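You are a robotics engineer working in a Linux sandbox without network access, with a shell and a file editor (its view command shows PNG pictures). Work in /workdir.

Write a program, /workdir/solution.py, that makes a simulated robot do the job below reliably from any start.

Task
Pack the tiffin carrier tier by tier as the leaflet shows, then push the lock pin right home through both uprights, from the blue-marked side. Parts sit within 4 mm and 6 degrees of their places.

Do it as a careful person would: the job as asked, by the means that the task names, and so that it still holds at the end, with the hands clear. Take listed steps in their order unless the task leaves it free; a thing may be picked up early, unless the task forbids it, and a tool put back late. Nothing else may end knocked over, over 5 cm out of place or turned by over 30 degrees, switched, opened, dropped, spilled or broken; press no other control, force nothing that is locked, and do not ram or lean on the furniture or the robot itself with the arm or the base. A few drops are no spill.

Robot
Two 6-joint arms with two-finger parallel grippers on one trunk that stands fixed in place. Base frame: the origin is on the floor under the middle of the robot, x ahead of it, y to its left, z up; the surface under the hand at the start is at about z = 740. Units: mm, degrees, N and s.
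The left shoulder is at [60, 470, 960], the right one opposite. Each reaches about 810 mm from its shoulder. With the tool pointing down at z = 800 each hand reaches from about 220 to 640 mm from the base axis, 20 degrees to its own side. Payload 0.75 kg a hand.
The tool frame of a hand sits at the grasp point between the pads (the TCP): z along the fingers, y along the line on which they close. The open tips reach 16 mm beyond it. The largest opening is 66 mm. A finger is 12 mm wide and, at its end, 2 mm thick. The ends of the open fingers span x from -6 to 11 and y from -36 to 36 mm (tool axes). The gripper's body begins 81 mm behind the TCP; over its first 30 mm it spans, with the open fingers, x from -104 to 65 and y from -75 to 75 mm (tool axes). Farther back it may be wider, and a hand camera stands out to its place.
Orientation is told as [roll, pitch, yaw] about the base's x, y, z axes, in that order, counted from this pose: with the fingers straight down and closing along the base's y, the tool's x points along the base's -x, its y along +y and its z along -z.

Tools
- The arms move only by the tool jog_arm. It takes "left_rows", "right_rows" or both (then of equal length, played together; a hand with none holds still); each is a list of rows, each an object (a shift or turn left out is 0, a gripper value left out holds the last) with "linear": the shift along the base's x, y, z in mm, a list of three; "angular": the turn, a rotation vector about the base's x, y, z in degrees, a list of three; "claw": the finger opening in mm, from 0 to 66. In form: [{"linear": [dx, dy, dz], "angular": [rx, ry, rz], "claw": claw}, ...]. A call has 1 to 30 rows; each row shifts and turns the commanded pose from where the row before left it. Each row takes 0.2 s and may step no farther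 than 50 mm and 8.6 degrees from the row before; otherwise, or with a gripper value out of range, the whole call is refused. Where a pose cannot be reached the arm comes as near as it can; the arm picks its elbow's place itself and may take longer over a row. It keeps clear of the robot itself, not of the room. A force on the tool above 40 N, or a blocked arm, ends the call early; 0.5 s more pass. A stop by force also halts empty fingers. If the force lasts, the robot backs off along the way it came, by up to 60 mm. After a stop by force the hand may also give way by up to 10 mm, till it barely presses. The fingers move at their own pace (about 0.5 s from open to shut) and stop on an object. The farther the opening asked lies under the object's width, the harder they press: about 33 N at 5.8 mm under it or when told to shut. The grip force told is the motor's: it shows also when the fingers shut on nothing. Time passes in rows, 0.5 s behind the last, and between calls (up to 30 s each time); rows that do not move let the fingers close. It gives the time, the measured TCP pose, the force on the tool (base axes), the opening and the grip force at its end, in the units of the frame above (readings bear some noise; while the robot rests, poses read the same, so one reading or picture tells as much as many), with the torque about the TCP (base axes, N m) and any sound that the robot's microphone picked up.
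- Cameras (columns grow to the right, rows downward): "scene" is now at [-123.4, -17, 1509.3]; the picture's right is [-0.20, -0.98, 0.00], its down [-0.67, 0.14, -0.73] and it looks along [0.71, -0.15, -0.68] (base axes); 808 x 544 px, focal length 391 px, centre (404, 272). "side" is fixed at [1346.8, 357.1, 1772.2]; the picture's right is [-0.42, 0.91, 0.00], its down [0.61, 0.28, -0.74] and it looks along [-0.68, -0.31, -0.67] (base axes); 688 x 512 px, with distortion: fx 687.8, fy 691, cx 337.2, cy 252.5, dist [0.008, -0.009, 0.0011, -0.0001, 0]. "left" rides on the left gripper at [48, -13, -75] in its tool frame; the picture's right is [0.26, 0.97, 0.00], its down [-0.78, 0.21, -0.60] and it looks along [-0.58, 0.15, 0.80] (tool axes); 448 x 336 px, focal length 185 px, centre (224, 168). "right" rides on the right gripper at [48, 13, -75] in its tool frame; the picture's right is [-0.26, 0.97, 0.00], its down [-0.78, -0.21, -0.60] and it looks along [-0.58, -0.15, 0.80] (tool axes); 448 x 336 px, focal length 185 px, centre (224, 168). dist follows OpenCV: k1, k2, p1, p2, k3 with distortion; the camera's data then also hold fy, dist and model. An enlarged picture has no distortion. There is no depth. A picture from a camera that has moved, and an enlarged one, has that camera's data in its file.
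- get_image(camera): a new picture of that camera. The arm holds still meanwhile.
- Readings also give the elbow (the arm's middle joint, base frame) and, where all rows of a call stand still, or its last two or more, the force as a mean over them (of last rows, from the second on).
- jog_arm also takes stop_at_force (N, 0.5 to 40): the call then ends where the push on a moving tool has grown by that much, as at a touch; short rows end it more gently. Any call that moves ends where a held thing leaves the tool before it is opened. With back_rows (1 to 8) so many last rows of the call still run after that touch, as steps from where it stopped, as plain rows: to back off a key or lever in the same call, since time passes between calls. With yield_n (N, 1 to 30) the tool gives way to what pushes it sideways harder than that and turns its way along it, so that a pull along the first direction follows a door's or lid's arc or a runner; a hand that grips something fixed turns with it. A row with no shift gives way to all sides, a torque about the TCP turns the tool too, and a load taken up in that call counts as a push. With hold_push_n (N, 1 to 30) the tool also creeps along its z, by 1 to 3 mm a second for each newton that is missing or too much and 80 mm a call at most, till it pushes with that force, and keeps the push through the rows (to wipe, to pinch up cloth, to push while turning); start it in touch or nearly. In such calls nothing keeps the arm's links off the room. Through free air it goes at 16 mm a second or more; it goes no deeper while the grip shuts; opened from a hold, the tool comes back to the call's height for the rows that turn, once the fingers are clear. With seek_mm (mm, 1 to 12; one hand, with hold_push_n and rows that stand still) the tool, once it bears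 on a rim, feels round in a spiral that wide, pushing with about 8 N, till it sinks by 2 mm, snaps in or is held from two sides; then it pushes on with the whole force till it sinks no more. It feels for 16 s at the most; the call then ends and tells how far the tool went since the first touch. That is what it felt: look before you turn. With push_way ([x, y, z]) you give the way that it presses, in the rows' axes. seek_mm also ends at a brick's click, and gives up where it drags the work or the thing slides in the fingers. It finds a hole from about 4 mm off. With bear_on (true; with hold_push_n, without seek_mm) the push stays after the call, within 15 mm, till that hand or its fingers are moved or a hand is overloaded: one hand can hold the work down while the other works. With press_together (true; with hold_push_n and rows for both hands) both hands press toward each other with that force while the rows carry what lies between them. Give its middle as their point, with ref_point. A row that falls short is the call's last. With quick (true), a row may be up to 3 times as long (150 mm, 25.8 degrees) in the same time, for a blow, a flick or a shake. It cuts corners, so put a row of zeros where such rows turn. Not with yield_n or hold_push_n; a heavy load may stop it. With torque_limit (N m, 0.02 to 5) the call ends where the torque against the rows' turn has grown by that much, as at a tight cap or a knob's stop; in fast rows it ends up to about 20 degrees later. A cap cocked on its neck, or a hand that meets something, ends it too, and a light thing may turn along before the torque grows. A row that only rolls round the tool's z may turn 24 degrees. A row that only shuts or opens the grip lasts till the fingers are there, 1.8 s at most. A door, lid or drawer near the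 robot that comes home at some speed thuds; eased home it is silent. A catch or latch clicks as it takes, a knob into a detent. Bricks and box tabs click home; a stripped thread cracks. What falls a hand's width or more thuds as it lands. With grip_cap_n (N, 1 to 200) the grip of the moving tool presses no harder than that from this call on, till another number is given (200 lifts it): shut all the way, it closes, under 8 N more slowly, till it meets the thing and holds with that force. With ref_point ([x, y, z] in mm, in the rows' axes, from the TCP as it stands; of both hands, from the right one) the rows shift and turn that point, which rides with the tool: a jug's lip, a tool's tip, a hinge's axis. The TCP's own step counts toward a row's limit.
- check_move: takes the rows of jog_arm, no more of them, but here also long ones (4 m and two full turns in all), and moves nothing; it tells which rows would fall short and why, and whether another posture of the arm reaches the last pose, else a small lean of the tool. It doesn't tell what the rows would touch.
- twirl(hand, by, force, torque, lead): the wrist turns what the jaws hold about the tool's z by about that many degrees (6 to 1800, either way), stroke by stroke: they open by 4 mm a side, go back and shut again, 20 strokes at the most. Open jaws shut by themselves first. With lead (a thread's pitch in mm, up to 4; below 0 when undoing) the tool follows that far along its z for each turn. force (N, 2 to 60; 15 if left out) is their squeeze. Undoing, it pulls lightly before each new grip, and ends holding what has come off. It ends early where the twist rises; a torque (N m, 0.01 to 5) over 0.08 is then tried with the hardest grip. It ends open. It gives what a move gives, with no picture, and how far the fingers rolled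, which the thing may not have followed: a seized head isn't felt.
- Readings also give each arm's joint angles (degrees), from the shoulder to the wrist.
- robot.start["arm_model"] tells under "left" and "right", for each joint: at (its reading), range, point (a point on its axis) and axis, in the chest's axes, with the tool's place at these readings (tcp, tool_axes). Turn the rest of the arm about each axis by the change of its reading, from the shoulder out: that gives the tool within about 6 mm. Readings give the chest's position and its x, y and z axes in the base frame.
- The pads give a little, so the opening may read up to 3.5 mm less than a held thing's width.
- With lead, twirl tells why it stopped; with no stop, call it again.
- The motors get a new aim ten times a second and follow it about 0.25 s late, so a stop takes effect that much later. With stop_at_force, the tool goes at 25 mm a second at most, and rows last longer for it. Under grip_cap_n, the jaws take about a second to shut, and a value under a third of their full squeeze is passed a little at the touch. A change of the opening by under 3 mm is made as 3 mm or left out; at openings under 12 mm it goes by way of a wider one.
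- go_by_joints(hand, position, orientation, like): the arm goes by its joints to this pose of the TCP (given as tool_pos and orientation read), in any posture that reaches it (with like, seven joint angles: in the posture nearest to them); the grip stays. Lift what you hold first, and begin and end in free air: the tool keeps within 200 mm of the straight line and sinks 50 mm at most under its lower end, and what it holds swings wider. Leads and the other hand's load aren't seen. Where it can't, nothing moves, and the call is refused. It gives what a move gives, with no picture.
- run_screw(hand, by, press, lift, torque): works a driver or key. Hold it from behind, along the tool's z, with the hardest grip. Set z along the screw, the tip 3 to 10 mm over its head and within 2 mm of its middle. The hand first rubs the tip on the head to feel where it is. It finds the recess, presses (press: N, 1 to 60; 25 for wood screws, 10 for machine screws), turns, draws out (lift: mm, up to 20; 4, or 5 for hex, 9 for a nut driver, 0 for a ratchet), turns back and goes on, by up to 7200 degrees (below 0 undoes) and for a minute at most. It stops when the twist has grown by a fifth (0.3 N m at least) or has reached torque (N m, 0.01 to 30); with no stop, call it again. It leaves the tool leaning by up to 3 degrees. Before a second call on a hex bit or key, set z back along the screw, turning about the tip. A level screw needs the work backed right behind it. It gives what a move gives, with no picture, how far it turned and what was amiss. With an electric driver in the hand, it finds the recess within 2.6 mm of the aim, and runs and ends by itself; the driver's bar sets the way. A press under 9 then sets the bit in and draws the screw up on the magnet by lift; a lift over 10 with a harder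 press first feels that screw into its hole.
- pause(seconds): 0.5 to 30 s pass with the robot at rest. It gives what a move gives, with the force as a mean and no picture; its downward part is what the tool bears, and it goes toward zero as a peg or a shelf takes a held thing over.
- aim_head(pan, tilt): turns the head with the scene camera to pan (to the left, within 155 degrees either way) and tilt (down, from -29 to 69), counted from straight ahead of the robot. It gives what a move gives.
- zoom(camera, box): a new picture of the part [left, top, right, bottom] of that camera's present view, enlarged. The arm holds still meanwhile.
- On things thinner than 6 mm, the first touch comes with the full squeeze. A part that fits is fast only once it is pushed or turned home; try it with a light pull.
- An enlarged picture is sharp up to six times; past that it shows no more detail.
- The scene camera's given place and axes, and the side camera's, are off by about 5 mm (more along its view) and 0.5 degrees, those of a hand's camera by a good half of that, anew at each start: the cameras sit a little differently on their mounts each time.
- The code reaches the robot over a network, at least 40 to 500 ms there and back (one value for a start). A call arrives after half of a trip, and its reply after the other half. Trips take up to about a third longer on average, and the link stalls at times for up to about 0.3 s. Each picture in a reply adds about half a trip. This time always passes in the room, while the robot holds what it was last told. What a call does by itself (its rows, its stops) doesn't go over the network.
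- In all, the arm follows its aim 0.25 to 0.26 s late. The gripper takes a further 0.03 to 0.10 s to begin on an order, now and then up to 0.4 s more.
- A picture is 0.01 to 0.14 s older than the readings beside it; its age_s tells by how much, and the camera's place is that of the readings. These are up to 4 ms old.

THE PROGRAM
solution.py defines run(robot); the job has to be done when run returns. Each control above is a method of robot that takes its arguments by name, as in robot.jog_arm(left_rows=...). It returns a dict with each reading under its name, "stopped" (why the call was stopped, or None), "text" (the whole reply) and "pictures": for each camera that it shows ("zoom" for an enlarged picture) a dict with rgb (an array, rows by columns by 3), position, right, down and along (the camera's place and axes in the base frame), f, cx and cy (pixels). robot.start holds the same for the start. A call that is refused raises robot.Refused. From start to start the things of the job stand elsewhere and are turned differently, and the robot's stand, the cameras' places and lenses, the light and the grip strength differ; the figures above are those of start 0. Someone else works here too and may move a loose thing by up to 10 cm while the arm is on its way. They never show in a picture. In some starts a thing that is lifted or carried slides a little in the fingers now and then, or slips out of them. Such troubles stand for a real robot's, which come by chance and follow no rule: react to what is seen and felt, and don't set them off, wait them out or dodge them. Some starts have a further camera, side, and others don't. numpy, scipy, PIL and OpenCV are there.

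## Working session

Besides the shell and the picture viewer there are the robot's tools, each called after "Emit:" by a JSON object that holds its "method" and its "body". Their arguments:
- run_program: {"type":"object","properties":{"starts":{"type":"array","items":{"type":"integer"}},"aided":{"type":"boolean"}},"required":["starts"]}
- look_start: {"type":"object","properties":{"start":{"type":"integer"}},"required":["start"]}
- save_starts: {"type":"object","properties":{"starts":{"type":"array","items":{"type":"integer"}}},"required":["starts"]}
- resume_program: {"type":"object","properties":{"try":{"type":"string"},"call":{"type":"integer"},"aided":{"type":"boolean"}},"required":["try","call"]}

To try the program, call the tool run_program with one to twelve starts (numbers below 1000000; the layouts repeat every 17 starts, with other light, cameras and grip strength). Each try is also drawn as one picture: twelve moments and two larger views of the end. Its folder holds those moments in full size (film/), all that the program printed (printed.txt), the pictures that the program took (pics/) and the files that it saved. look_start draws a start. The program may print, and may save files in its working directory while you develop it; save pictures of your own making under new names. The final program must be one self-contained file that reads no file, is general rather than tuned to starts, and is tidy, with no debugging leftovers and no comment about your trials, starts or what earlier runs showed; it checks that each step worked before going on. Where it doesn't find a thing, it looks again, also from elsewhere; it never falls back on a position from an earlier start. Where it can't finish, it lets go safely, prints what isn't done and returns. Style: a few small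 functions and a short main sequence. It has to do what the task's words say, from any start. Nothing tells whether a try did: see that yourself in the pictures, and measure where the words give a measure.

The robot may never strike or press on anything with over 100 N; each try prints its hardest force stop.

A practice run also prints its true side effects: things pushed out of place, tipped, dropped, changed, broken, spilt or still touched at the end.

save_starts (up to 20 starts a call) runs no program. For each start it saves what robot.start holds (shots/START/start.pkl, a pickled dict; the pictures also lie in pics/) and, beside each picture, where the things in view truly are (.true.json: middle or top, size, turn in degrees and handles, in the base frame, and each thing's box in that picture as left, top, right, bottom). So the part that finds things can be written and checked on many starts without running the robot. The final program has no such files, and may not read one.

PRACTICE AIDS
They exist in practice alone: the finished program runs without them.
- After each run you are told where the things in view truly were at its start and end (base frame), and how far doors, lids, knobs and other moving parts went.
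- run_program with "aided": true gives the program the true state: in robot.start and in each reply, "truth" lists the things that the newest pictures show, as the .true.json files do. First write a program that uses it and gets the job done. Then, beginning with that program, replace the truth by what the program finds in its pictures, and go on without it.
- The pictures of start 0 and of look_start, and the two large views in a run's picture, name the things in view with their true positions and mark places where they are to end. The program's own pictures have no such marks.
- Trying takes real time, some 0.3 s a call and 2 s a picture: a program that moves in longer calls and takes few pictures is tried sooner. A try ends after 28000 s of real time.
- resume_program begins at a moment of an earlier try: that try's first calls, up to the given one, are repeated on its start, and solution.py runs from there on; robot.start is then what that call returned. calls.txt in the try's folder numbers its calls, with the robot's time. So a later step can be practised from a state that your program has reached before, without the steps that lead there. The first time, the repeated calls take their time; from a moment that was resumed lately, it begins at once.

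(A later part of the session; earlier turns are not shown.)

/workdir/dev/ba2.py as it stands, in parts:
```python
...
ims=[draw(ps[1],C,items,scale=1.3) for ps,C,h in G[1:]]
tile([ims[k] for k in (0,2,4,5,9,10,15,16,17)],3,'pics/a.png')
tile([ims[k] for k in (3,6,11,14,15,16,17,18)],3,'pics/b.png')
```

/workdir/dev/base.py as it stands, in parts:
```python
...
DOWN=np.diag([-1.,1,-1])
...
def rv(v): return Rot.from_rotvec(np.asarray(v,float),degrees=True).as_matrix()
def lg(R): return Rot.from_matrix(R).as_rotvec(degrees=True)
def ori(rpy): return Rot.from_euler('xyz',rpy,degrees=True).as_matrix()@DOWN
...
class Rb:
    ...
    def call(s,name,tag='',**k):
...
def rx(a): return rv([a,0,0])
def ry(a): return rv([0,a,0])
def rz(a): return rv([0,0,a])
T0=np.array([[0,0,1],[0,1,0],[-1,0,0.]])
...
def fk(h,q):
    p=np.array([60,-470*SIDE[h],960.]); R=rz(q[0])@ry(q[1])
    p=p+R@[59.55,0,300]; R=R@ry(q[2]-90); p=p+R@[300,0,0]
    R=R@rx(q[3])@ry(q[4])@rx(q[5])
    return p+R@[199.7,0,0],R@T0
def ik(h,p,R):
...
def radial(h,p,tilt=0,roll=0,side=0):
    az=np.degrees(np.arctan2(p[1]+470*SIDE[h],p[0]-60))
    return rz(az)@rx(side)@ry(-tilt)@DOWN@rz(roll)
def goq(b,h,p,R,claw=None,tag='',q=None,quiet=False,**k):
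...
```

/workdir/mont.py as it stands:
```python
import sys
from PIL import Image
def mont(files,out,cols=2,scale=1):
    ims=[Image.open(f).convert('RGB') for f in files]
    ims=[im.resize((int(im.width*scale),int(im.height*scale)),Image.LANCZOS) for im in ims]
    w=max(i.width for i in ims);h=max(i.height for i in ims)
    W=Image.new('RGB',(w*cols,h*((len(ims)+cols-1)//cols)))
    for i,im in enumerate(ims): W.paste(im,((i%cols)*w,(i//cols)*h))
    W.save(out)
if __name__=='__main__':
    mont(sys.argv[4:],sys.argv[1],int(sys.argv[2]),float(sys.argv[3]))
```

Emit:
{"method": "run_program", "body": {"starts": [9,13], "aided": true}}

```text
start 9: the program ran to its end; ended at 36 s after 34 calls; force stops 0; side effects: none; picture: runs/011_start9/film.png
truly, at the start (base frame, mm): tiffin frame middle [453.0, -14.0, 829.0], turned 13.0 degrees; green tier middle [351.0, 189.0, 773.0], turned 43.0 degrees; rice box middle [563.0, -181.0, 766.0], turned 141.0 degrees; rice box middle [537.0, -369.0, 766.0], turned -87.0 degrees; yellow tier middle [355.0, 335.0, 773.0], turned -47.0 degrees; chutney pot middle [697.0, -396.0, 757.0], turned 24.0 degrees; chutney pot middle [375.0, -272.0, 766.0], turned -87.0 degrees; chutney pot middle [378.0, -344.0, 766.0], turned -87.0 degrees; chutney pot middle [378.0, -205.0, 766.0], turned 65.0 degrees; red tier middle [501.0, 331.0, 773.0], turned 43.0 degrees; curry box middle [450.0, -235.0, 766.0], turned -87.0 degrees; curry box middle [330.0, -503.0, 757.0], turned -175.0 degrees; tiffin lid middle [497.0, 184.0, 762.0], turned -92.0 degrees; lock pin middle [312.0, -313.0, 761.0], turned 95.0 degrees; pot board middle [424.0, -305.0, 750.0], turned -87.0 degrees; tier board middle [426.0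, 260.0, 744.0], turned -92.0 degrees
truly, at the end (base frame, mm): tiffin frame middle [431.0, -23.0, 829.0], turned -31.0 degrees; green tier middle [351.0, 189.0, 773.0], turned 43.0 degrees; rice box middle [563.0, -181.0, 766.0], turned 141.0 degrees; rice box middle [537.0, -369.0, 766.0], turned -87.0 degrees; yellow tier middle [355.0, 335.0, 773.0], turned -47.0 degrees; chutney pot middle [697.0, -396.0, 757.0], turned 24.0 degrees; chutney pot middle [375.0, -272.0, 766.0], turned -87.0 degrees; chutney pot middle [378.0, -344.0, 766.0], turned -87.0 degrees; chutney pot middle [378.0, -205.0, 766.0], turned 65.0 degrees; red tier middle [501.0, 331.0, 773.0], turned 43.0 degrees; curry box middle [450.0, -235.0, 766.0], turned -87.0 degrees; curry box middle [330.0, -503.0, 757.0], turned -175.0 degrees; tiffin lid middle [497.0, 184.0, 762.0], turned -92.0 degrees; lock pin middle [312.0, -313.0, 761.0], turned 95.0 degrees; tier board middle [426.0, 260.0, 744.0], turned -92.0 degrees; pot board middle [424.0, -305.0, 750.0], turned -87.0 degrees
[ 1.1 -0.1 -0.2] F [4.9, -1.3, 4.1] w 66.0 None
frame [453.0, -14.0, 829.0] 13.0 0 [740.0, 919.0]
5  right cmd [386.3 -29.4 975. ] err [-1.3 -2.3 -3. ] [-0.5  1.9 -0.5] F [-10.9, -12.9, -4.2] w 50.0 None
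frame [453.0, -14.0, 829.0] 13.0 0 [740.0, 919.0]
7  right cmd [386.3 -29.4 975. ] err [-0.9 -1.9 -3.1] [-0.4  1.9 -0.5] F [-10.8, -13.3, -4.0] w 50.0 None
9  right cmd [386.3 -29.4 905. ] err [-0.1 -0.6 -1.4] [-0.4  1.9 -0.2] F [3.1, 6.3, 2.2] w 50.0 None
12  right cmd [386.3 -29.4 905. ] err [ 0.3 -1.4 -2.4] [-0.5  1.9 -0.3] F [-2.6, -4.9, 0.1] w 2.8 None
frame [453.0, -13.0, 829.0] 14.0 0 [740.0, 919.0]
15  right cmd [386.3 -29.4 945. ] err [ -1.8  -3.4 -10.7] [-1.4  2.7 -0.2] F [-9.1, -13.5, -6.2] w 2.8 None
frame [447.0, -16.0, 858.0] 15.0 3 [764.0, 952.0]
   TEXT ['right hand out of reach, approached as far as the arm can: row 6 (row 6: the arm is stretched; short by 3.0 mm and 2.0 degrees)']
19  right cmd [366.2  49.1 945. ] err [  8.1 -37.6  -8.5] [ 0.   1.7 34.2] F [-2.4, -5.1, -2.2] w 2.8 None
frame [431.0, -23.0, 862.0] -31.0 1 [770.0, 953.0]
22  right cmd [366.2  49.1 906. ] err [  7.5 -36.8  -3.3] [-0.   1.3 34. ] F [9.0, 12.7, 8.6] w 2.8 None
frame [431.0, -23.0, 829.0] -31.0 0 [740.0, 919.0]
24  right cmd [366.2  49.1 906. ] err [  7.4 -36.9 -11.2] [-0.   1.3 34. ] F [8.6, 13.0, 1.4] w 49.7 None
   TEXT ['right hand out of reach, approached as far as the arm can: row 2 (row 2: the arm is stretched; short by 22.0 mm and 0.0 degrees)']
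25  right cmd [ 366.2   49.1 1000. ] err [  7.7 -37.2 -56.6] [ 0.3  0.8 34.1] F [-5.7, -9.5, -0.4] w 49.7 None
frame [431.0, -23.0, 829.0] -31.0 0 [740.0, 919.0]
27  right cmd [ 366.2   49.1 1000. ] err [  8.  -37.2 -56.4] [ 0.2  0.8 34.1] F [3.5, 5.8, -0.7] w 65.7 None
29  right cmd [ 366.2   49.1 1000. ] err [  8.  -36.8 -55.8] [ 0.3  0.8 34.1] F [3.3, 4.9, -0.5] w 39.7 None
31  right cmd [ 366.2   49.1 1000. ] err [  7.7 -37.9 -50.1] [ 0.5  0.5 34.1] F [-3.4, -5.0, 0.1] w 19.7 None
33  right cmd [ 366.2   49.1 1000. ] err [  8.4 -36.7 -50.8] [ 0.6  0.2 34.1] F [1.4, 1.3, 1.0] w 0.0 None
Traceback (most recent call last):
  File "solution.py", line 105, in run
    try: main(b,robot.start)
         ~~~~^^^^^^^^^^^^^^^
  File "solution.py", line 135, in main
    goq(b,'right',[250,-560,1080],DOWN)
    ~~~^^^^^^^^^^^^^^^^^^^^^^^^^^^^^^^^
  File "solution.py", line 82, in goq
    P=[fk(h,q0+(q1-q0)*i/n) for i in range(n+1)]
                ~~^~~
TypeError: unsupported operand type(s) for -: 'float' and 'NoneType'

start 13: the program ran to its end; ended at 7 s after 4 calls; force stops 0; side effects: none; picture: runs/011_start13/film.png
truly, at the start (base frame, mm): tiffin frame middle [461.0, 28.0, 829.0], turned -63.0 degrees; green tier middle [352.0, 237.0, 773.0], turned 45.0 degrees; rice box middle [566.0, -240.0, 766.0], turned -160.0 degrees; rice box middle [589.0, -359.0, 764.0], turned 176.0 degrees; yellow tier middle [352.0, 383.0, 773.0], turned -45.0 degrees; chutney pot middle [245.0, -249.0, 757.0], turned -11.0 degrees; chutney pot middle [377.0, -234.0, 766.0], turned -90.0 degrees; chutney pot middle [394.0, -312.0, 766.0], turned -180.0 degrees; chutney pot middle [332.0, -140.0, 766.0], turned -22.0 degrees; red tier middle [498.0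, 383.0, 773.0], turned 45.0 degrees; curry box middle [454.0, -201.0, 766.0], turned -90.0 degrees; curry box middle [454.0, -339.0, 766.0], turned -90.0 degrees; tiffin lid middle [498.0, 237.0, 762.0], turned -90.0 degrees; lock pin middle [313.0, -272.0, 761.0], turned 92.0 degrees; tier board middle [425.0, 310.0, 744.0], turned -90.0 degrees; pot board middle [425.0, -270.0, 750.0], turned -90.0 degrees
truly, at the end (base frame, mm): tiffin frame middle [461.0, 28.0, 829.0], turned -63.0 degrees; green tier middle [352.0, 237.0, 773.0], turned 45.0 degrees; rice box middle [566.0, -240.0, 766.0], turned -160.0 degrees; rice box middle [589.0, -359.0, 764.0], turned 176.0 degrees; yellow tier middle [352.0, 383.0, 773.0], turned -45.0 degrees; chutney pot middle [245.0, -249.0, 757.0], turned -11.0 degrees; chutney pot middle [377.0, -234.0, 766.0], turned -90.0 degrees; chutney pot middle [394.0, -312.0, 766.0], turned -180.0 degrees; chutney pot middle [332.0, -140.0, 766.0], turned -22.0 degrees; red tier middle [498.0, 383.0, 773.0], turned 45.0 degrees; curry box middle [454.0, -201.0, 766.0], turned -90.0 degrees; curry box middle [454.0, -339.0, 766.0], turned -90.0 degrees; tiffin lid middle [498.0, 237.0, 762.0], turned -90.0 degrees; lock pin middle [313.0, -272.0, 761.0], turned 92.0 degrees; tier board middle [425.0, 310.0, 744.0], turned -90.0 degrees
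1  left cmd [ 250.  520. 1080.] err [ 1.8 -1.9  5.5] [-0.8 -0.   0.2] F [5.6, 0.3, 4.2] w 65.9 None
2  right cmd [ 250. -560. 1080.] err [ 4.1 -0.8  6.9] [ 1.1  0.1 -0. ] F [4.9, -2.3, 3.3] w 65.9 None
frame [461.0, 28.0, 829.0] -63.0 0 [740.0, 919.0]
Traceback (most recent call last):
  File "solution.py", line 105, in run
    try: main(b,robot.start)
         ~~~~^^^^^^^^^^^^^^^
  File "solution.py", line 123, in main
    R=best[1]
      ~~~~^^^
TypeError: 'NoneType' object is not subscriptable
```

```bash
cd /workdir && ls runs/011_start9/pics/*.png | tr '\n' ' '; python3 mont.py pics/m1.png 4 1 runs/011_start9/pics/0{08,10,13,18,28,30,32,34}_right.png; python3 mont.py pics/m2.png 3 0.75 runs/011_start9/pics/*_zoom.png
```

```text
runs/011_start9/pics/000_left.png runs/011_start9/pics/000_right.png runs/011_start9/pics/000_scene.png runs/011_start9/pics/000_side.png runs/011_start9/pics/004_scene.png runs/011_start9/pics/005_scene.png runs/011_start9/pics/007_scene.png runs/011_start9/pics/009_right.png runs/011_start9/pics/011_right.png runs/011_start9/pics/012_zoom.png runs/011_start9/pics/014_right.png runs/011_start9/pics/015_scene.png runs/011_start9/pics/017_scene.png runs/011_start9/pics/018_zoom.png runs/011_start9/pics/019_right.png runs/011_start9/pics/021_scene.png runs/011_start9/pics/022_zoom.png runs/011_start9/pics/024_scene.png runs/011_start9/pics/027_scene.png runs/011_start9/pics/029_right.png runs/011_start9/pics/032_right.png runs/011_start9/pics/034_right.png runs/011_start9/pics/036_right.png Traceback (most recent call last):
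  File "/workdir/mont.py", line 11, in <module>
    mont(sys.argv[4:],sys.argv[1],int(sys.argv[2]),float(sys.argv[3]))
    ~~~~^^^^^^^^^^^^^^^^^^^^^^^^^^^^^^^^^^^^^^^^^^^^^^^^^^^^^^^^^^^^^^
  File "/workdir/mont.py", line 4, in mont
    ims=[Image.open(f).convert('RGB') for f in files]
         ~~~~~~~~~~^^^
    fp = builtins.open(filename, "rb")
FileNotFoundError: [Errno 2] No such file or directory: 'runs/011_start9/pics/008_right.png'
```

View /workdir/pics/m1.png

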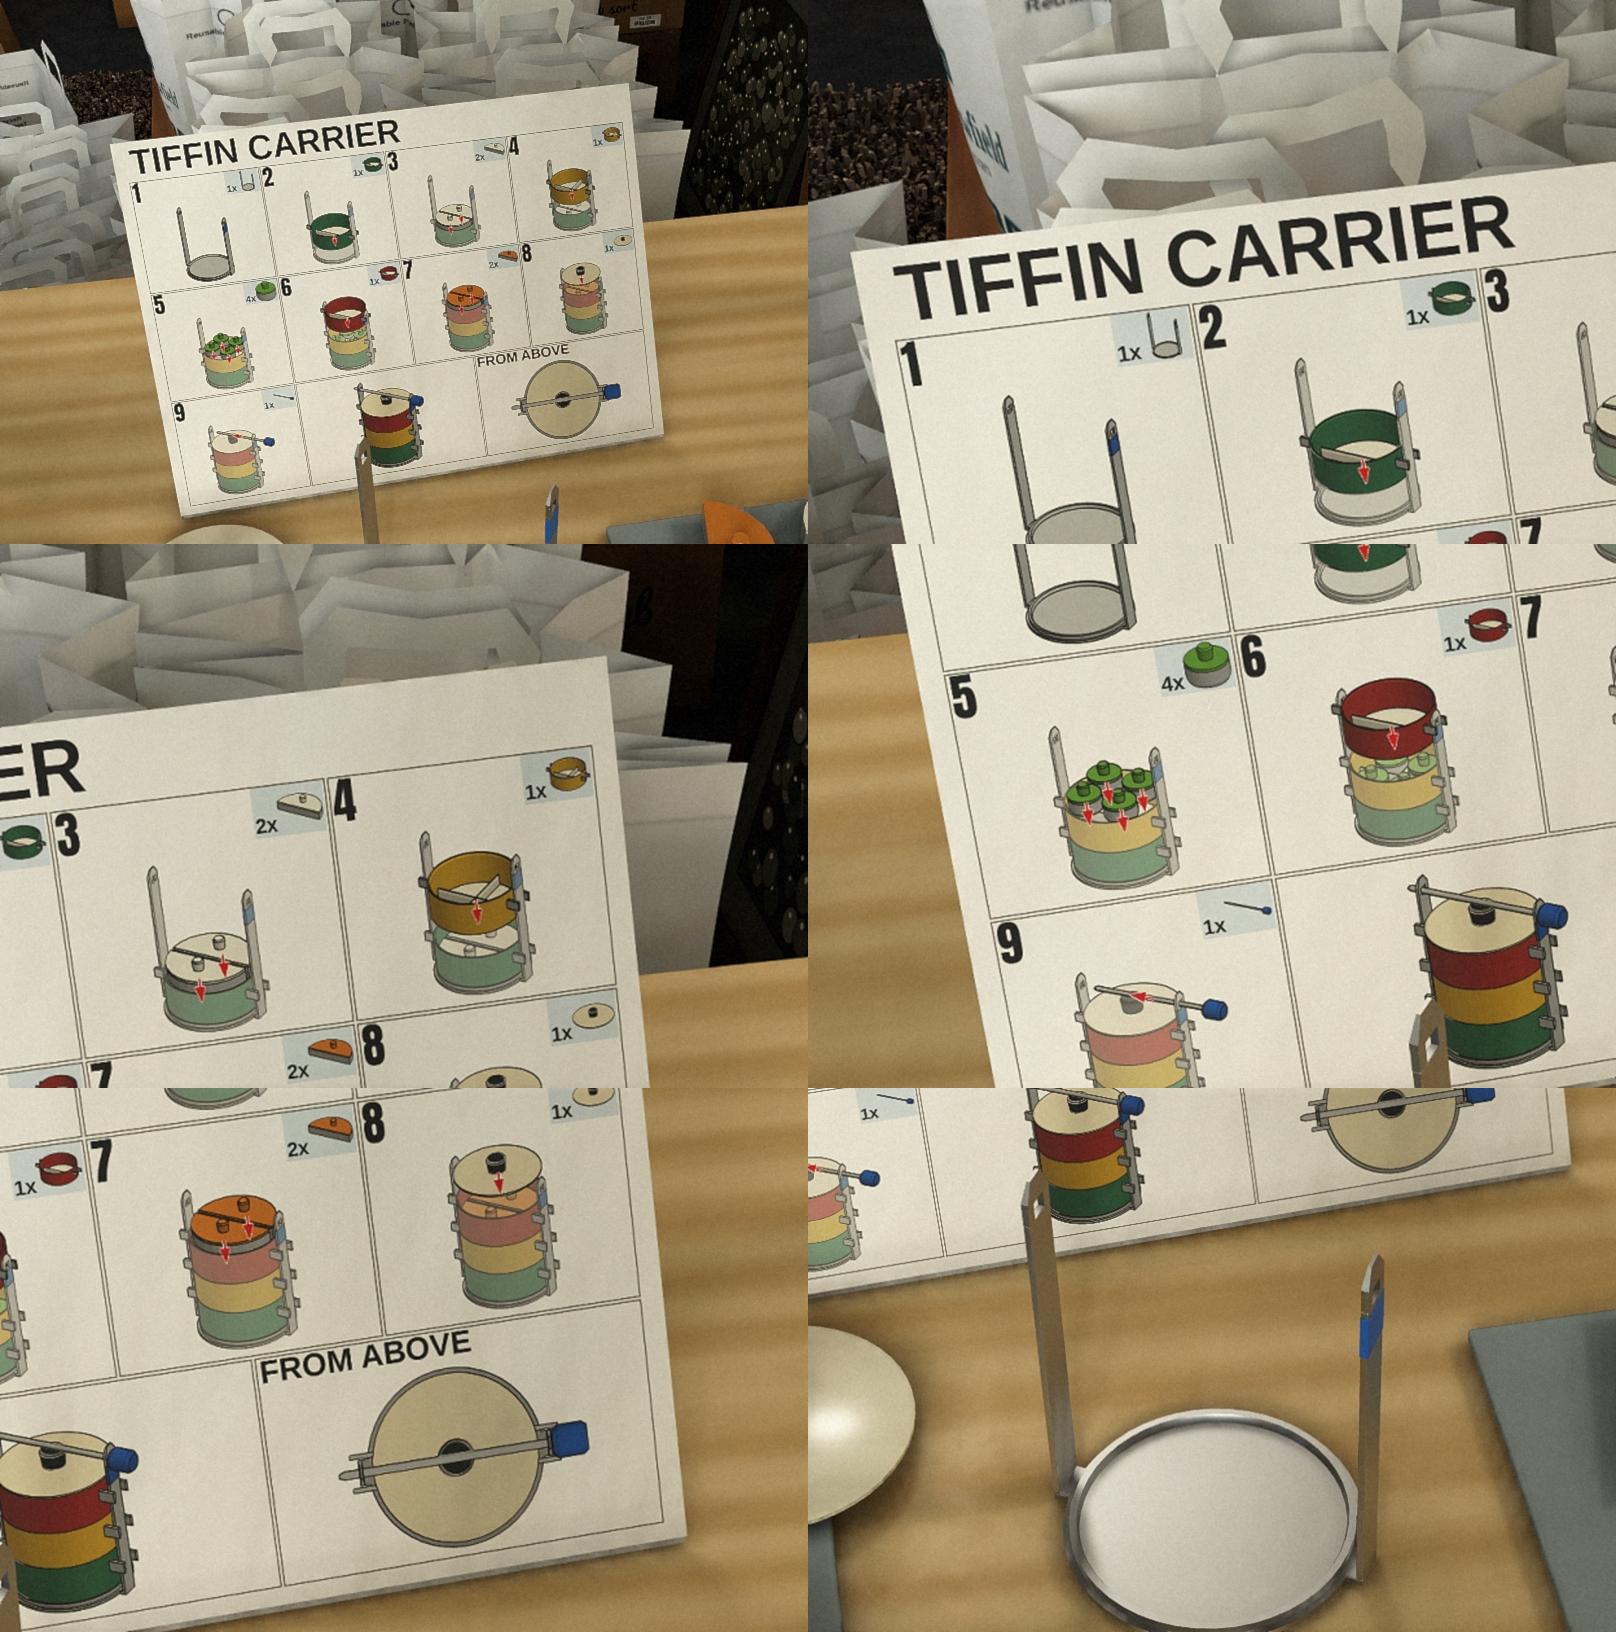

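View /workdir/pics/m2.png

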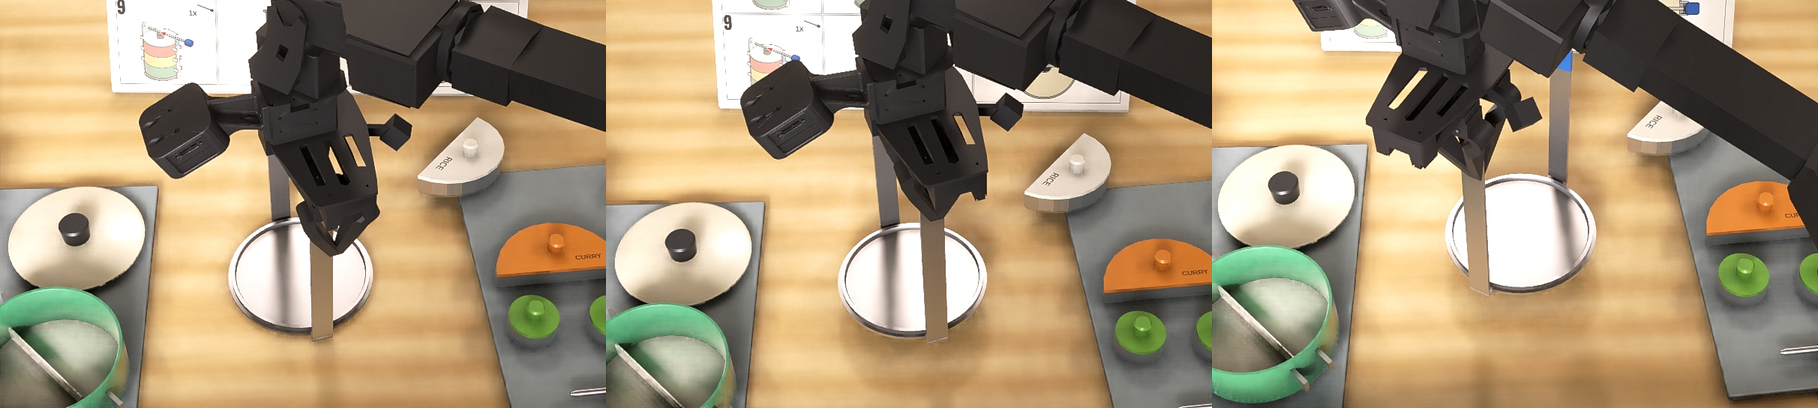

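```bash
cd /workdir && python3 mont.py pics/m1.png 4 1 runs/011_start9/pics/0{09,11,14,19,29,32,34,36}_right.png; cat > dev/an6.py <<'EOF'
import sys; sys.path.insert(0,'dev')
from base import *
np.set_printoptions(precision=3,suppress=True,linewidth=200)
def frames(q):
    p=np.zeros(3); R=rz(q[0]); out=[(p,R[:,2])]; R=R@ry(q[1]); out.append((p,R[:,1]))
    p=p+R@[59.55,0,300]; R=R@ry(q[2]-90); out.append((p,R[:,1])); e=p
    p=p+R@[300,0,0]; R=R@rx(q[3]); out.append((p,R[:,0])); R=R@ry(q[4]); out.append((p,R[:,1])); R=R@rx(q[5]); out.append((p,R[:,0]))
    return out,e,p,R@T0
def feats(q):
    ax,e,w,R=frames(q); g=np.array([0,0,-1.]); F=np.zeros((6,4))
    for j,(p,a) in enumerate(ax):
        t=lambda v:np.cross(v,g)@a
        F[j]=[t(e)/300*(j<2),t(w-e)/300*(j<3),t(R[:,2]),t(R[:,0])]
    return F
for run in ('010_start0','010_start11','010_start14'):
    S,L=pickle.load(open(f'runs/{run}/log.pkl','rb'))
    for h in ('left','right'):
        X=[];prev=None
        for d in L:
            if d['call']!='jog_arm' or h+'_rows' not in d['args']: continue
            if len(d['args'][h+'_rows'])==30: continue
            qc=ik(h,*d['cmd'][h]); qr=ik(h,np.array(d[h+'_tool_pos']),ori(d[h+'_orientation']))
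            if prev is not None and qr is not None: X.append((qc,qr,qc-prev))
            prev=qc
        print(run,h)
        for j in range(6):
            x=[(a,b,c) for a,b,c in X if abs(c[j])>2]
            A=np.array([np.r_[1,-np.sign(c[j]),feats(b)[j]] for a,b,c in x]); y=np.array([b[j]-a[j] for a,b,c in x]); w=np.ones(len(y))
            for it in range(8):
                z=np.linalg.lstsq(A*w[:,None],y*w,rcond=1e-3)[0]; r=y-A@z; w=1/np.sqrt(1+(r/.06)**2)
            print('  ',j,z,'med %.3f p90 %.3f max %.2f'%(np.median(abs(r)),np.percentile(abs(r),90),abs(r).max()),len(y))
EOF
python3 dev/an6.py
```

```text
010_start0 left
   0 [0.479 0.095 0.    0.    0.    0.   ] med 0.212 p90 0.656 max 1.26 40
   1 [ 2.337  0.855  2.135 -2.964  0.045  0.2  ] med 0.276 p90 0.670 max 1.30 58
   2 [-2.525  0.532 -0.     0.962  1.143 -1.282] med 0.332 p90 1.141 max 2.12 59
   3 [-1.305  0.161  0.     0.     1.03   1.466] med 0.394 p90 1.176 max 2.61 59
   4 [ 2.084  0.276  0.     0.    -0.17   1.249] med 0.457 p90 1.367 max 2.45 55
   5 [ 1.041  0.274  0.     0.     0.    -2.267] med 0.623 p90 1.335 max 3.44 58
010_start0 right
   0 [-0.143  0.144  0.     0.     0.     0.   ] med 0.178 p90 0.487 max 1.22 51
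   1 [0.091 0.678 1.413 0.208 0.115 0.742] med 0.262 p90 0.544 max 1.08 59
   2 [-1.175  0.601 -0.     0.46   0.34  -1.059] med 0.383 p90 1.024 max 1.46 59
   3 [0.465 0.239 0.    0.    1.083 1.382] med 0.159 p90 0.920 max 1.47 59
   4 [1.321 0.178 0.    0.    0.045 1.539] med 0.366 p90 0.754 max 1.07 59
   5 [-0.375  0.293  0.     0.    -0.    -0.663] med 0.273 p90 1.186 max 2.55 58
010_start11 left
   0 [0.433 0.202 0.    0.    0.    0.   ] med 0.260 p90 0.809 max 1.46 45
   1 [-3.272  0.617  0.976  4.189 -0.034  1.175] med 0.255 p90 1.359 max 2.06 59
   2 [-15.85    0.603  -0.     14.4     2.03   -1.901] med 0.398 p90 2.051 max 3.43 59
   3 [-1.166  0.16  -0.     0.     2.202  1.291] med 0.422 p90 1.974 max 2.38 58
   4 [ 1.154  0.309  0.     0.    -0.872  0.518] med 0.446 p90 1.738 max 3.39 59
   5 [ 1.08   0.332  0.     0.     0.    -2.597] med 0.618 p90 1.848 max 4.30 58
010_start11 right
   0 [-0.223  0.151  0.     0.     0.     0.   ] med 0.272 p90 0.850 max 1.19 45
   1 [ 3.881  0.684  2.293 -3.567 -0.109  1.122] med 0.403 p90 1.413 max 3.78 61
   2 [-21.471   0.439   0.     20.532   0.672  -0.842] med 0.432 p90 2.193 max 9.19 60
   3 [ 0.786  0.357  0.     0.    -0.117  1.062] med 0.517 p90 1.528 max 2.22 61
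   4 [ 2.419  0.213  0.     0.    -0.617  1.716] med 0.627 p90 1.668 max 4.32 60
   5 [-0.858  0.386  0.     0.     0.    -2.891] med 0.692 p90 1.492 max 2.35 61
010_start14 left
   0 [0.687 0.104 0.    0.    0.    0.   ] med 0.356 p90 0.905 max 1.32 42
   1 [-1.692  0.666  0.414  1.993  0.16   0.223] med 0.305 p90 0.724 max 0.88 58
   2 [-4.277  0.556 -0.     4.356  0.344 -0.178] med 0.402 p90 0.948 max 1.31 58
   3 [-1.12   0.309 -0.     0.     1.306  1.288] med 0.454 p90 1.678 max 2.54 57
   4 [ 1.29   0.264  0.     0.    -1.815  0.244] med 0.712 p90 1.312 max 1.75 59
   5 [ 1.046  0.281  0.     0.    -0.    -1.475] med 0.573 p90 1.615 max 3.60 59
010_start14 right
   0 [-0.484  0.169  0.     0.     0.     0.   ] med 0.194 p90 0.979 max 1.29 48
   1 [-11.796   0.652   0.73   13.031   0.428   1.172] med 0.301 p90 1.047 max 1.54 59
   2 [ 4.119  0.548  0.    -6.035  0.097 -1.636] med 0.482 p90 1.360 max 3.44 60
   3 [0.934 0.258 0.    0.    0.266 0.795] med 0.416 p90 1.546 max 1.94 57
   4 [ 2.184  0.196 -0.     0.     0.829  1.633] med 0.762 p90 1.560 max 2.33 58
   5 [-0.758  0.266  0.     0.     0.    -1.785] med 0.529 p90 1.561 max 2.49 60
```

View /workdir/pics/m1.png

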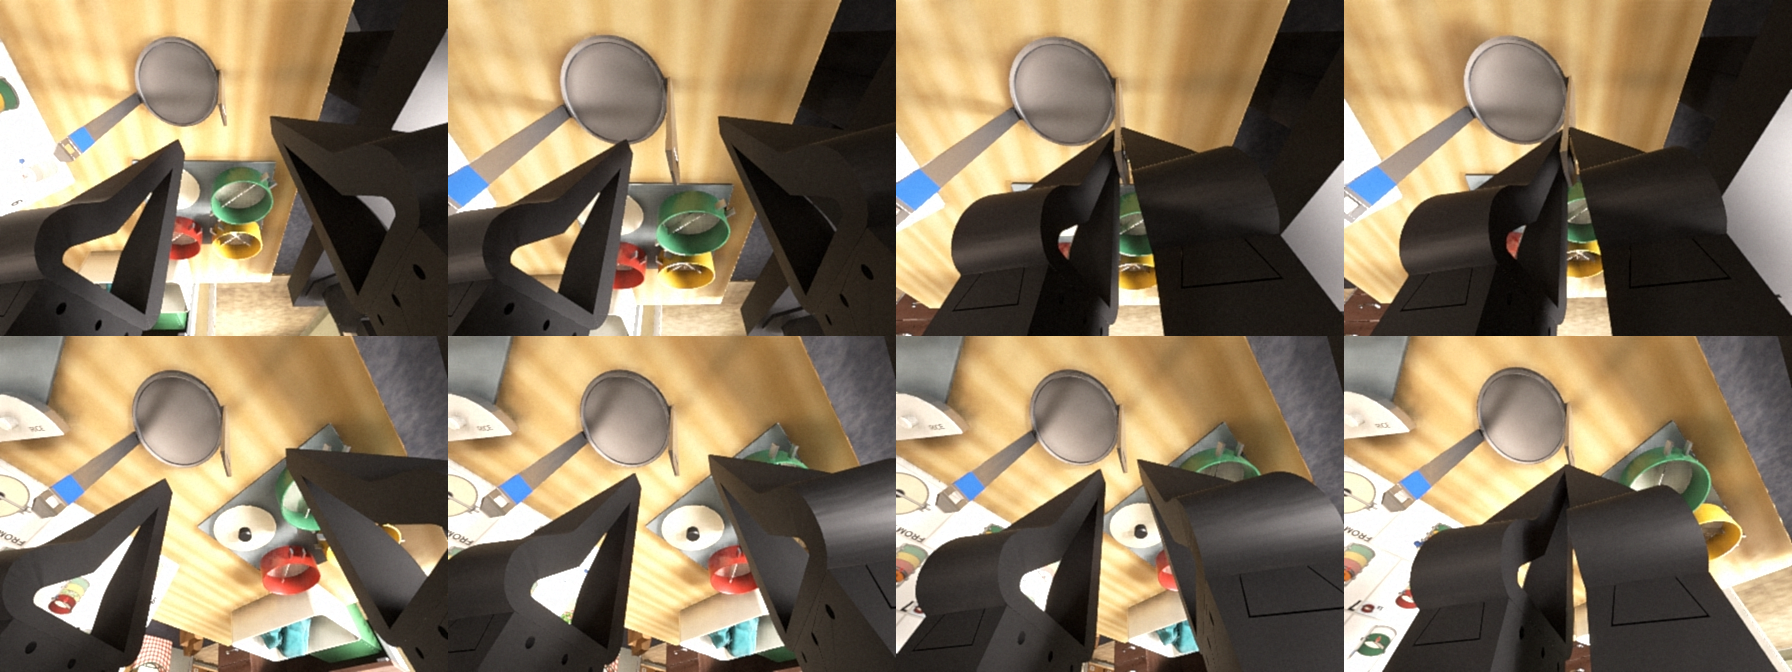

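```bash
cd /workdir && cat > dev/an7.py <<'EOF'
import sys; sys.path.insert(0,'dev')
from base import *
from scipy.optimize import least_squares
exec(open('dev/an6.py').read().split('for run in')[0])
for run in ('010_start0','010_start11','010_start14'):
    S,L=pickle.load(open(f'runs/{run}/log.pkl','rb'))
    for h in ('left','right'):
        X=[];prev=None
        for d in L:
            if d['call']!='jog_arm' or h+'_rows' not in d['args']: continue
            if len(d['args'][h+'_rows'])==30: continue
            qc=ik(h,*d['cmd'][h]); qr=ik(h,np.array(d[h+'_tool_pos']),ori(d[h+'_orientation']))
            if prev is not None and qr is not None:
                p,R=d['cmd'][h]
                J=np.array([(ik(h,p+e[:3]*.01,R@rv(e[3:]*.01))-qc)*100 for e in np.eye(6)]).T
                X.append((qc,qr,qc-prev,J,feats(qr)))
            prev=qc
        A=[];y=[];jj=[]
        for a,b,c,J,F in X:
            for j in range(6):
                if abs(c[j])<2: continue
                r=np.zeros(6+36); r[:6]=J[j]; r[6+6*j:12+6*j]=np.r_[0,-np.sign(c[j]),F[j]]; A.append(r); y.append(b[j]-a[j]); jj.append(j)
        A,y,jj=np.array(A),np.array(y),np.array(jj); w=np.ones(len(y))
        for it in range(10):
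            z=np.linalg.lstsq(A*w[:,None],y*w,rcond=1e-4)[0]; r=y-A@z; w=1/np.sqrt(1+(r/.06)**2)
        print(run,h,z[:6])
        for j in range(6): print('  ',j,z[7+6*j:12+6*j],'med %.3f p90 %.3f max %.2f'%(np.median(abs(r[jj==j])),np.percentile(abs(r[jj==j]),90),abs(r[jj==j]).max()))
EOF
python3 dev/an7.py
```

```text
010_start0 left [-0.711  0.946 10.46   1.204 -0.546 -0.067]
   0 [ 0.174 -0.     0.     0.     0.   ] med 0.103 p90 0.245 max 0.68
   1 [0.779 0.97  0.691 0.252 0.024] med 0.133 p90 0.431 max 0.71
   2 [ 0.525 -0.     0.356  0.454 -0.07 ] med 0.162 p90 0.753 max 1.41
   3 [ 0.166  0.     0.     0.272 -0.041] med 0.120 p90 0.338 max 0.48
   4 [ 0.169  0.     0.    -0.122  0.013] med 0.146 p90 0.587 max 1.01
   5 [ 0.352  0.     0.    -0.     0.255] med 0.107 p90 0.394 max 0.88
010_start0 right [-0.425  0.068  7.21  -0.492 -1.145 -0.071]
   0 [ 0.23  0.    0.   -0.   -0.  ] med 0.134 p90 0.337 max 0.67
   1 [0.702 1.078 0.805 0.007 0.129] med 0.140 p90 0.491 max 0.68
   2 [ 0.58  -0.     0.336 -0.189 -0.041] med 0.253 p90 0.611 max 1.80
   3 [ 0.247  0.     0.     0.548 -0.104] med 0.105 p90 0.299 max 0.75
   4 [ 0.181  0.     0.     0.417 -0.112] med 0.113 p90 0.388 max 1.15
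   5 [ 0.403  0.     0.     0.    -0.144] med 0.154 p90 0.446 max 1.02
010_start11 left [-0.134  0.288  8.356  1.079 -0.873 -0.016]
   0 [ 0.212  0.     0.    -0.    -0.   ] med 0.096 p90 0.424 max 0.68
   1 [ 0.625  1.009  0.45   0.624 -0.01 ] med 0.135 p90 0.448 max 0.95
   2 [0.588 0.    0.615 0.231 0.148] med 0.172 p90 0.457 max 1.08
   3 [ 0.22   0.     0.     0.919 -0.171] med 0.173 p90 0.365 max 0.54
   4 [ 0.204  0.     0.     0.436 -0.266] med 0.152 p90 0.443 max 0.57
   5 [ 0.449  0.     0.    -0.    -0.45 ] med 0.183 p90 0.550 max 0.86
010_start11 right [ 0.299  0.697 10.844 -1.083 -0.973 -0.027]
   0 [ 0.254 -0.    -0.     0.     0.   ] med 0.168 p90 0.298 max 0.51
   1 [0.69  1.11  0.727 0.301 0.104] med 0.118 p90 0.490 max 1.24
   2 [ 0.496  0.     0.4   -0.253 -0.084] med 0.178 p90 0.781 max 2.89
   3 [ 0.219  0.     0.     0.552 -0.178] med 0.150 p90 0.317 max 0.59
   4 [ 0.142  0.     0.     0.452 -0.012] med 0.179 p90 0.498 max 1.22
   5 [0.384 0.    0.    0.    0.135] med 0.197 p90 0.437 max 0.68
010_start14 left [-0.647  0.847  7.565  1.121 -0.503 -0.081]
   0 [ 0.231 -0.    -0.     0.    -0.   ] med 0.142 p90 0.347 max 0.59
   1 [0.648 0.874 0.663 0.577 0.176] med 0.112 p90 0.453 max 0.70
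   2 [ 0.505  0.     0.557 -0.564 -0.239] med 0.207 p90 0.538 max 0.85
   3 [0.247 0.    0.    0.507 0.157] med 0.122 p90 0.301 max 0.37
   4 [0.207 0.    0.    0.23  0.169] med 0.205 p90 0.409 max 0.51
   5 [ 0.436  0.     0.    -0.    -0.219] med 0.111 p90 0.537 max 0.91
010_start14 right [ 0.752  0.398 10.09  -1.142 -0.778 -0.012]
   0 [ 0.173  0.     0.    -0.    -0.   ] med 0.111 p90 0.329 max 0.44
   1 [ 0.697  1.251  0.491 -0.094  0.073] med 0.113 p90 0.355 max 0.47
   2 [ 0.596  0.     0.508  0.158 -0.159] med 0.163 p90 0.487 max 0.88
   3 [ 0.248  0.     0.     0.611 -0.016] med 0.110 p90 0.282 max 0.58
   4 [0.189 0.    0.    0.622 0.138] med 0.138 p90 0.467 max 0.78
   5 [ 0.417  0.     0.    -0.    -0.249] med 0.131 p90 0.379 max 1.06
```

```bash
cd /workdir && cat > dev/e6.py <<'EOF'
def main(b,T):
    goq(b,'left',[250,520,1080],DOWN,quiet=True); h='right'
    rng=np.random.default_rng(0)
    def go(q,n=None,tag=''):
        q0=ik(h,*b.cmd[h]); n=n or int(np.ceil(abs(q-q0).max()/2.2))+2
        t=np.arange(n+1)/n; t=1-(1-t)**2 if n>2 else t
        P=[fk(h,q0+(q-q0)*x) for x in t]
        rows=[{'linear':(c[0]-a[0]).tolist(),'angular':lg(c[1]@a[1].T).tolist()} for a,c in zip(P,P[1:])]
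        b.cmd[h]=P[-1]; b.call('jog_arm',right_rows=rows,tag=tag)
    for p in ([380,-150,980],[450,-420,860]):
        R=radial(h,p,10,20); goq(b,h,p,R,quiet=True); q=ik(h,np.array(p,float),R)
        for s in [1]*14+[-1]*20+[1]*20:
            q=q+s*np.array([.1,.2,.15,.1,.1,.15]); go(q,1,'small')
        b.call('pause',seconds=3,tag='small'); b.call('pause',seconds=10,tag='small')
    n=0
    while n<60:
        p=np.array([rng.uniform(280,620),rng.uniform(-550,50),rng.uniform(830,1000)])
        if p[1]>-250: p[2]=max(p[2],970)
        R=radial(h,p,rng.uniform(-10,40),rng.uniform(-160,160),rng.uniform(-20,20)); q=ik(h,p,R)
        if q is None or q[2]<30 or q[2]>140 or not 30<q[4]<120 or abs(q[3])>80 or abs(q[5])>168: continue
        goq(b,h,p+[0,0,0],R,quiet=True,tag='far'); n+=1
        go(q+rng.choice([-1,1],6)*rng.uniform(2,3,6),tag='slow')
EOF
cat dev/base.py dev/e6.py > solution.py
```

```text
(no output)
```

Emit:
{"method": "run_program", "body": {"starts": [9,16], "aided": true}}

```text
start 9: the program ran to its end; ended at 463 s after 241 calls; force stops 0; side effects: none; picture: runs/012_start9/film.png
truly, at the start (base frame, mm): tiffin frame middle [453.0, -14.0, 829.0], turned 13.0 degrees; green tier middle [351.0, 189.0, 773.0], turned 43.0 degrees; rice box middle [563.0, -181.0, 766.0], turned 141.0 degrees; rice box middle [537.0, -369.0, 766.0], turned -87.0 degrees; yellow tier middle [355.0, 335.0, 773.0], turned -47.0 degrees; chutney pot middle [697.0, -396.0, 757.0], turned 24.0 degrees; chutney pot middle [375.0, -272.0, 766.0], turned -87.0 degrees; chutney pot middle [378.0, -344.0, 766.0], turned -87.0 degrees; chutney pot middle [378.0, -205.0, 766.0], turned 65.0 degrees; red tier middle [501.0, 331.0, 773.0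], turned 43.0 degrees; curry box middle [450.0, -235.0, 766.0], turned -87.0 degrees; curry box middle [330.0, -503.0, 757.0], turned -175.0 degrees; tiffin lid middle [497.0, 184.0, 762.0], turned -92.0 degrees; lock pin middle [312.0, -313.0, 761.0], turned 95.0 degrees; pot board middle [424.0, -305.0, 750.0], turned -87.0 degrees; tier board middle [426.0, 260.0, 744.0], turned -92.0 degrees
truly, at the end (base frame, mm): tiffin frame middle [465.0, -35.0, 829.0], turned -12.0 degrees; green tier middle [351.0, 189.0, 773.0], turned 43.0 degrees; rice box middle [563.0, -181.0, 766.0], turned 141.0 degrees; rice box middle [537.0, -369.0, 766.0], turned -87.0 degrees; yellow tier middle [355.0, 335.0, 773.0], turned -47.0 degrees; chutney pot middle [697.0, -396.0, 757.0], turned 24.0 degrees; chutney pot middle [375.0, -272.0, 766.0], turned -87.0 degrees; chutney pot middle [378.0, -344.0, 766.0], turned -87.0 degrees; chutney pot middle [378.0, -205.0, 766.0], turned 65.0 degrees; red tier middle [501.0, 331.0, 773.0], turned 43.0 degrees; curry box middle [450.0, -235.0, 766.0], turned -87.0 degrees; curry box middle [330.0, -503.0, 757.0], turned -175.0 degrees; tiffin lid middle [497.0, 184.0, 762.0], turned -92.0 degrees; lock pin middle [312.0, -313.0, 761.0], turned 95.0 degrees; pot board middle [424.0, -305.0, 750.0], turned -87.0 degrees; tiffin leaflet middle [780.0, -47.0, 873.0], turned -94.0 degrees

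start 16: the program ran to its end; ended at 496 s after 241 calls; force stops 0; side effects: none; picture: runs/012_start16/film.png
truly, at the start (base frame, mm): tiffin frame middle [475.0, -98.0, 829.0], turned 83.0 degrees; green tier middle [373.0, 143.0, 773.0], turned 41.0 degrees; rice box middle [559.0, -283.0, 766.0], turned -47.0 degrees; rice box middle [494.0, -418.0, 766.0], turned -161.0 degrees; yellow tier middle [382.0, 289.0, 773.0], turned -49.0 degrees; chutney pot middle [350.0, -21.0, 757.0], turned 34.0 degrees; chutney pot middle [366.0, -315.0, 766.0], turned -155.0 degrees; chutney pot middle [389.0, -413.0, 766.0], turned 12.0 degrees; chutney pot middle [720.0, -376.0, 757.0], turned 79.0 degrees; red tier middle [528.0, 279.0, 773.0], turned 41.0 degrees; curry box middle [454.0, -301.0, 766.0], turned -90.0 degrees; curry box middle [609.0, -576.0, 757.0], turned -156.0 degrees; tiffin lid middle [519.0, 133.0, 762.0], turned -94.0 degrees; lock pin middle [313.0, -372.0, 761.0], turned 90.0 degrees; tier board middle [450.0, 211.0, 744.0], turned -94.0 degrees; pot board middle [425.0, -370.0, 750.0], turned -90.0 degrees
truly, at the end (base frame, mm): tiffin frame middle [400.0, -45.0, 829.0], turned 3.0 degrees; green tier middle [373.0, 143.0, 773.0], turned 41.0 degrees; rice box middle [559.0, -283.0, 766.0], turned -47.0 degrees; rice box middle [494.0, -418.0, 766.0], turned -161.0 degrees; yellow tier middle [382.0, 289.0, 773.0], turned -49.0 degrees; chutney pot middle [325.0, -6.0, 757.0], turned 59.0 degrees; chutney pot middle [366.0, -315.0, 766.0], turned -155.0 degrees; chutney pot middle [389.0, -413.0, 766.0], turned 12.0 degrees; chutney pot middle [720.0, -376.0, 757.0], turned 79.0 degrees; red tier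 middle [528.0, 279.0, 773.0], turned 41.0 degrees; curry box middle [454.0, -301.0, 766.0], turned -90.0 degrees; curry box middle [609.0, -576.0, 757.0], turned -156.0 degrees; tiffin lid middle [519.0, 133.0, 762.0], turned -94.0 degrees; lock pin middle [313.0, -372.0, 761.0], turned 90.0 degrees; pot board middle [425.0, -370.0, 750.0], turned -90.0 degrees; tiffin leaflet middle [786.0, -96.0, 873.0], turned -83.0 degrees
```

```bash
cd /workdir && cat > dev/an8.py <<'EOF'
import sys; sys.path.insert(0,'dev')
from base import *
import matplotlib; matplotlib.use('Agg'); import matplotlib.pyplot as plt
exec(open('dev/an6.py').read().split('for run in')[0])
fig,ax=plt.subplots(4,6,figsize=(20,12))
for ri,run in enumerate(('012_start9','012_start16')):
    S,L=pickle.load(open(f'runs/{run}/log.pkl','rb')); h='right'
    X=[];prev=None;sm=[]
    for d in L:
        if d['call']=='jog_arm' and (h+'_rows' not in d['args'] or len(d['args'][h+'_rows'])==30): continue
        qc=ik(h,*d['cmd'][h]); qr=ik(h,np.array(d[h+'_tool_pos']),ori(d[h+'_orientation']))
        if d['tag']=='small': sm.append((qc,qr))
        if prev is not None and qr is not None and d['tag']=='slow':
            p,R=d['cmd'][h]
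            J=np.array([(ik(h,p+e[:3]*.01,R@rv(e[3:]*.01))-qc)*100 for e in np.eye(6)]).T
            X.append((qc,qr,qc-prev,J,feats(qr)))
        prev=qc
    A=[];y=[];jj=[];qq=[]
    for a,b,c,J,F in X:
        for j in range(6):
            r=np.zeros(6+36); r[:6]=J[j]; r[6+6*j:12+6*j]=np.r_[0,-np.sign(c[j]),F[j]]; A.append(r); y.append(b[j]-a[j]); jj.append(j); qq.append((b[j],np.sign(c[j])))
    A,y,jj,qq=np.array(A),np.array(y),np.array(jj),np.array(qq); w=np.ones(len(y))
    for it in range(10):
        z=np.linalg.lstsq(A*w[:,None],y*w,rcond=1e-4)[0]; r=y-A@z; w=1/np.sqrt(1+(r/.06)**2)
    print(run,h,z[:6])
    for j in range(6):
        print('  ',j,z[7+6*j:12+6*j],'med %.3f p90 %.3f max %.2f'%(np.median(abs(r[jj==j])),np.percentile(abs(r[jj==j]),90),abs(r[jj==j]).max()))
        m=jj==j; ax[2*ri+1,j].scatter(qq[m,0],r[m],c=qq[m,1])
        s=np.array(sm); 
        for k in (0,56): ax[2*ri,j].plot(s[k:k+56,0,j]-s[k,0,j],s[k:k+56,1,j]-s[k,1,j],'.-')
plt.tight_layout(); plt.savefig('pics/a.png',dpi=80)
EOF
python3 dev/an8.py
```

```text
Traceback (most recent call last):
  File "/workdir/dev/an8.py", line 3, in <module>
    import matplotlib; matplotlib.use('Agg'); import matplotlib.pyplot as plt
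    ^^^^^^^^^^^^^^^^^
ModuleNotFoundError: No module named 'matplotlib'
```

```bash
cd /workdir && cat > dev/plot.py <<'EOF'
import numpy as np, cv2
COL=[(200,0,0),(0,0,220),(0,140,0),(0,140,200),(160,0,160),(0,0,0)]
def panel(series,title='',w=320,h=230,line=True):
    im=np.full((h,w,3),255,np.uint8); A=np.concatenate([np.c_[x,y] for x,y in series]); lo,hi=A.min(0),A.max(0)+1e-9
    for k,(x,y) in enumerate(series):
        P=((np.c_[x,y]-lo)/(hi-lo)*[w-20,-(h-40)]+[10,h-10]).astype(int)
        if line: cv2.polylines(im,[P],False,COL[k%6],1,cv2.LINE_AA)
        for p in P: cv2.circle(im,tuple(map(int,p)),2,COL[k%6],-1)
    cv2.putText(im,'%s x %.1f..%.1f y %.2f..%.2f'%(title,lo[0],hi[0],lo[1],hi[1]),(4,14),0,.42,(0,0,0),1,cv2.LINE_AA); cv2.rectangle(im,(0,0),(w-1,h-1),(150,150,150))
    return im
def grid(ims,cols,f='pics/a.png'):
    ims=list(ims)+[ims[0]*0]*(-len(ims)%cols)
    cv2.imwrite(f,np.vstack([np.hstack(ims[i:i+cols]) for i in range(0,len(ims),cols)]))
EOF
python3 - <<'EOF'
s=open('/workdir/dev/an8.py').read()
s=s.replace("import matplotlib; matplotlib.use('Agg'); import matplotlib.pyplot as plt","from plot import *").replace("fig,ax=plt.subplots(4,6,figsize=(20,12))","ims=[0]*24")
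s=s[:s.index("        m=jj==j;")]+"""        ims[12*ri+6+j]=panel([(qq[m,0],r[m]) for m in ((jj==j)&(qq[:,1]>0),(jj==j)&(qq[:,1]<0))],line=False)
        s=np.array(sm); ims[12*ri+j]=panel([(s[k:k+56,0,j]-s[k,0,j],s[k:k+56,1,j]-s[k,1,j]) for k in (0,56)])
grid(ims,6)
"""
open('/workdir/dev/an8.py','w').write(s)
EOF
python3 dev/an8.py
```

```text
012_start9 right [ 0.492  0.737  8.221 -0.898 -0.875 -0.018]
   0 [ 0.328  0.    -0.    -0.     0.   ] med 0.066 p90 0.140 max 0.20
   1 [ 0.665  0.893  0.633 -0.005 -0.039] med 0.122 p90 0.342 max 0.87
   2 [ 0.451 -0.     0.549  0.273  0.077] med 0.159 p90 0.448 max 1.36
   3 [ 0.149  0.     0.     0.789 -0.034] med 0.067 p90 0.266 max 0.66
   4 [0.195 0.    0.    0.08  0.02 ] med 0.103 p90 0.359 max 0.75
   5 [ 0.346  0.     0.    -0.     0.015] med 0.096 p90 0.288 max 0.95
012_start16 right [ 0.44  -0.151  8.161 -0.517 -1.14   0.1  ]
   0 [ 0.353  0.     0.     0.    -0.   ] med 0.082 p90 0.151 max 0.23
   1 [ 0.74   0.907  0.585  0.051 -0.066] med 0.121 p90 0.411 max 0.75
   2 [ 0.44  -0.     0.615  0.098 -0.096] med 0.129 p90 0.563 max 1.23
   3 [ 0.155  0.     0.     0.313 -0.024] med 0.108 p90 0.301 max 0.63
   4 [0.081 0.    0.    0.396 0.072] med 0.120 p90 0.504 max 0.84
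   5 [0.345 0.    0.    0.    0.14 ] med 0.121 p90 0.392 max 0.70
```

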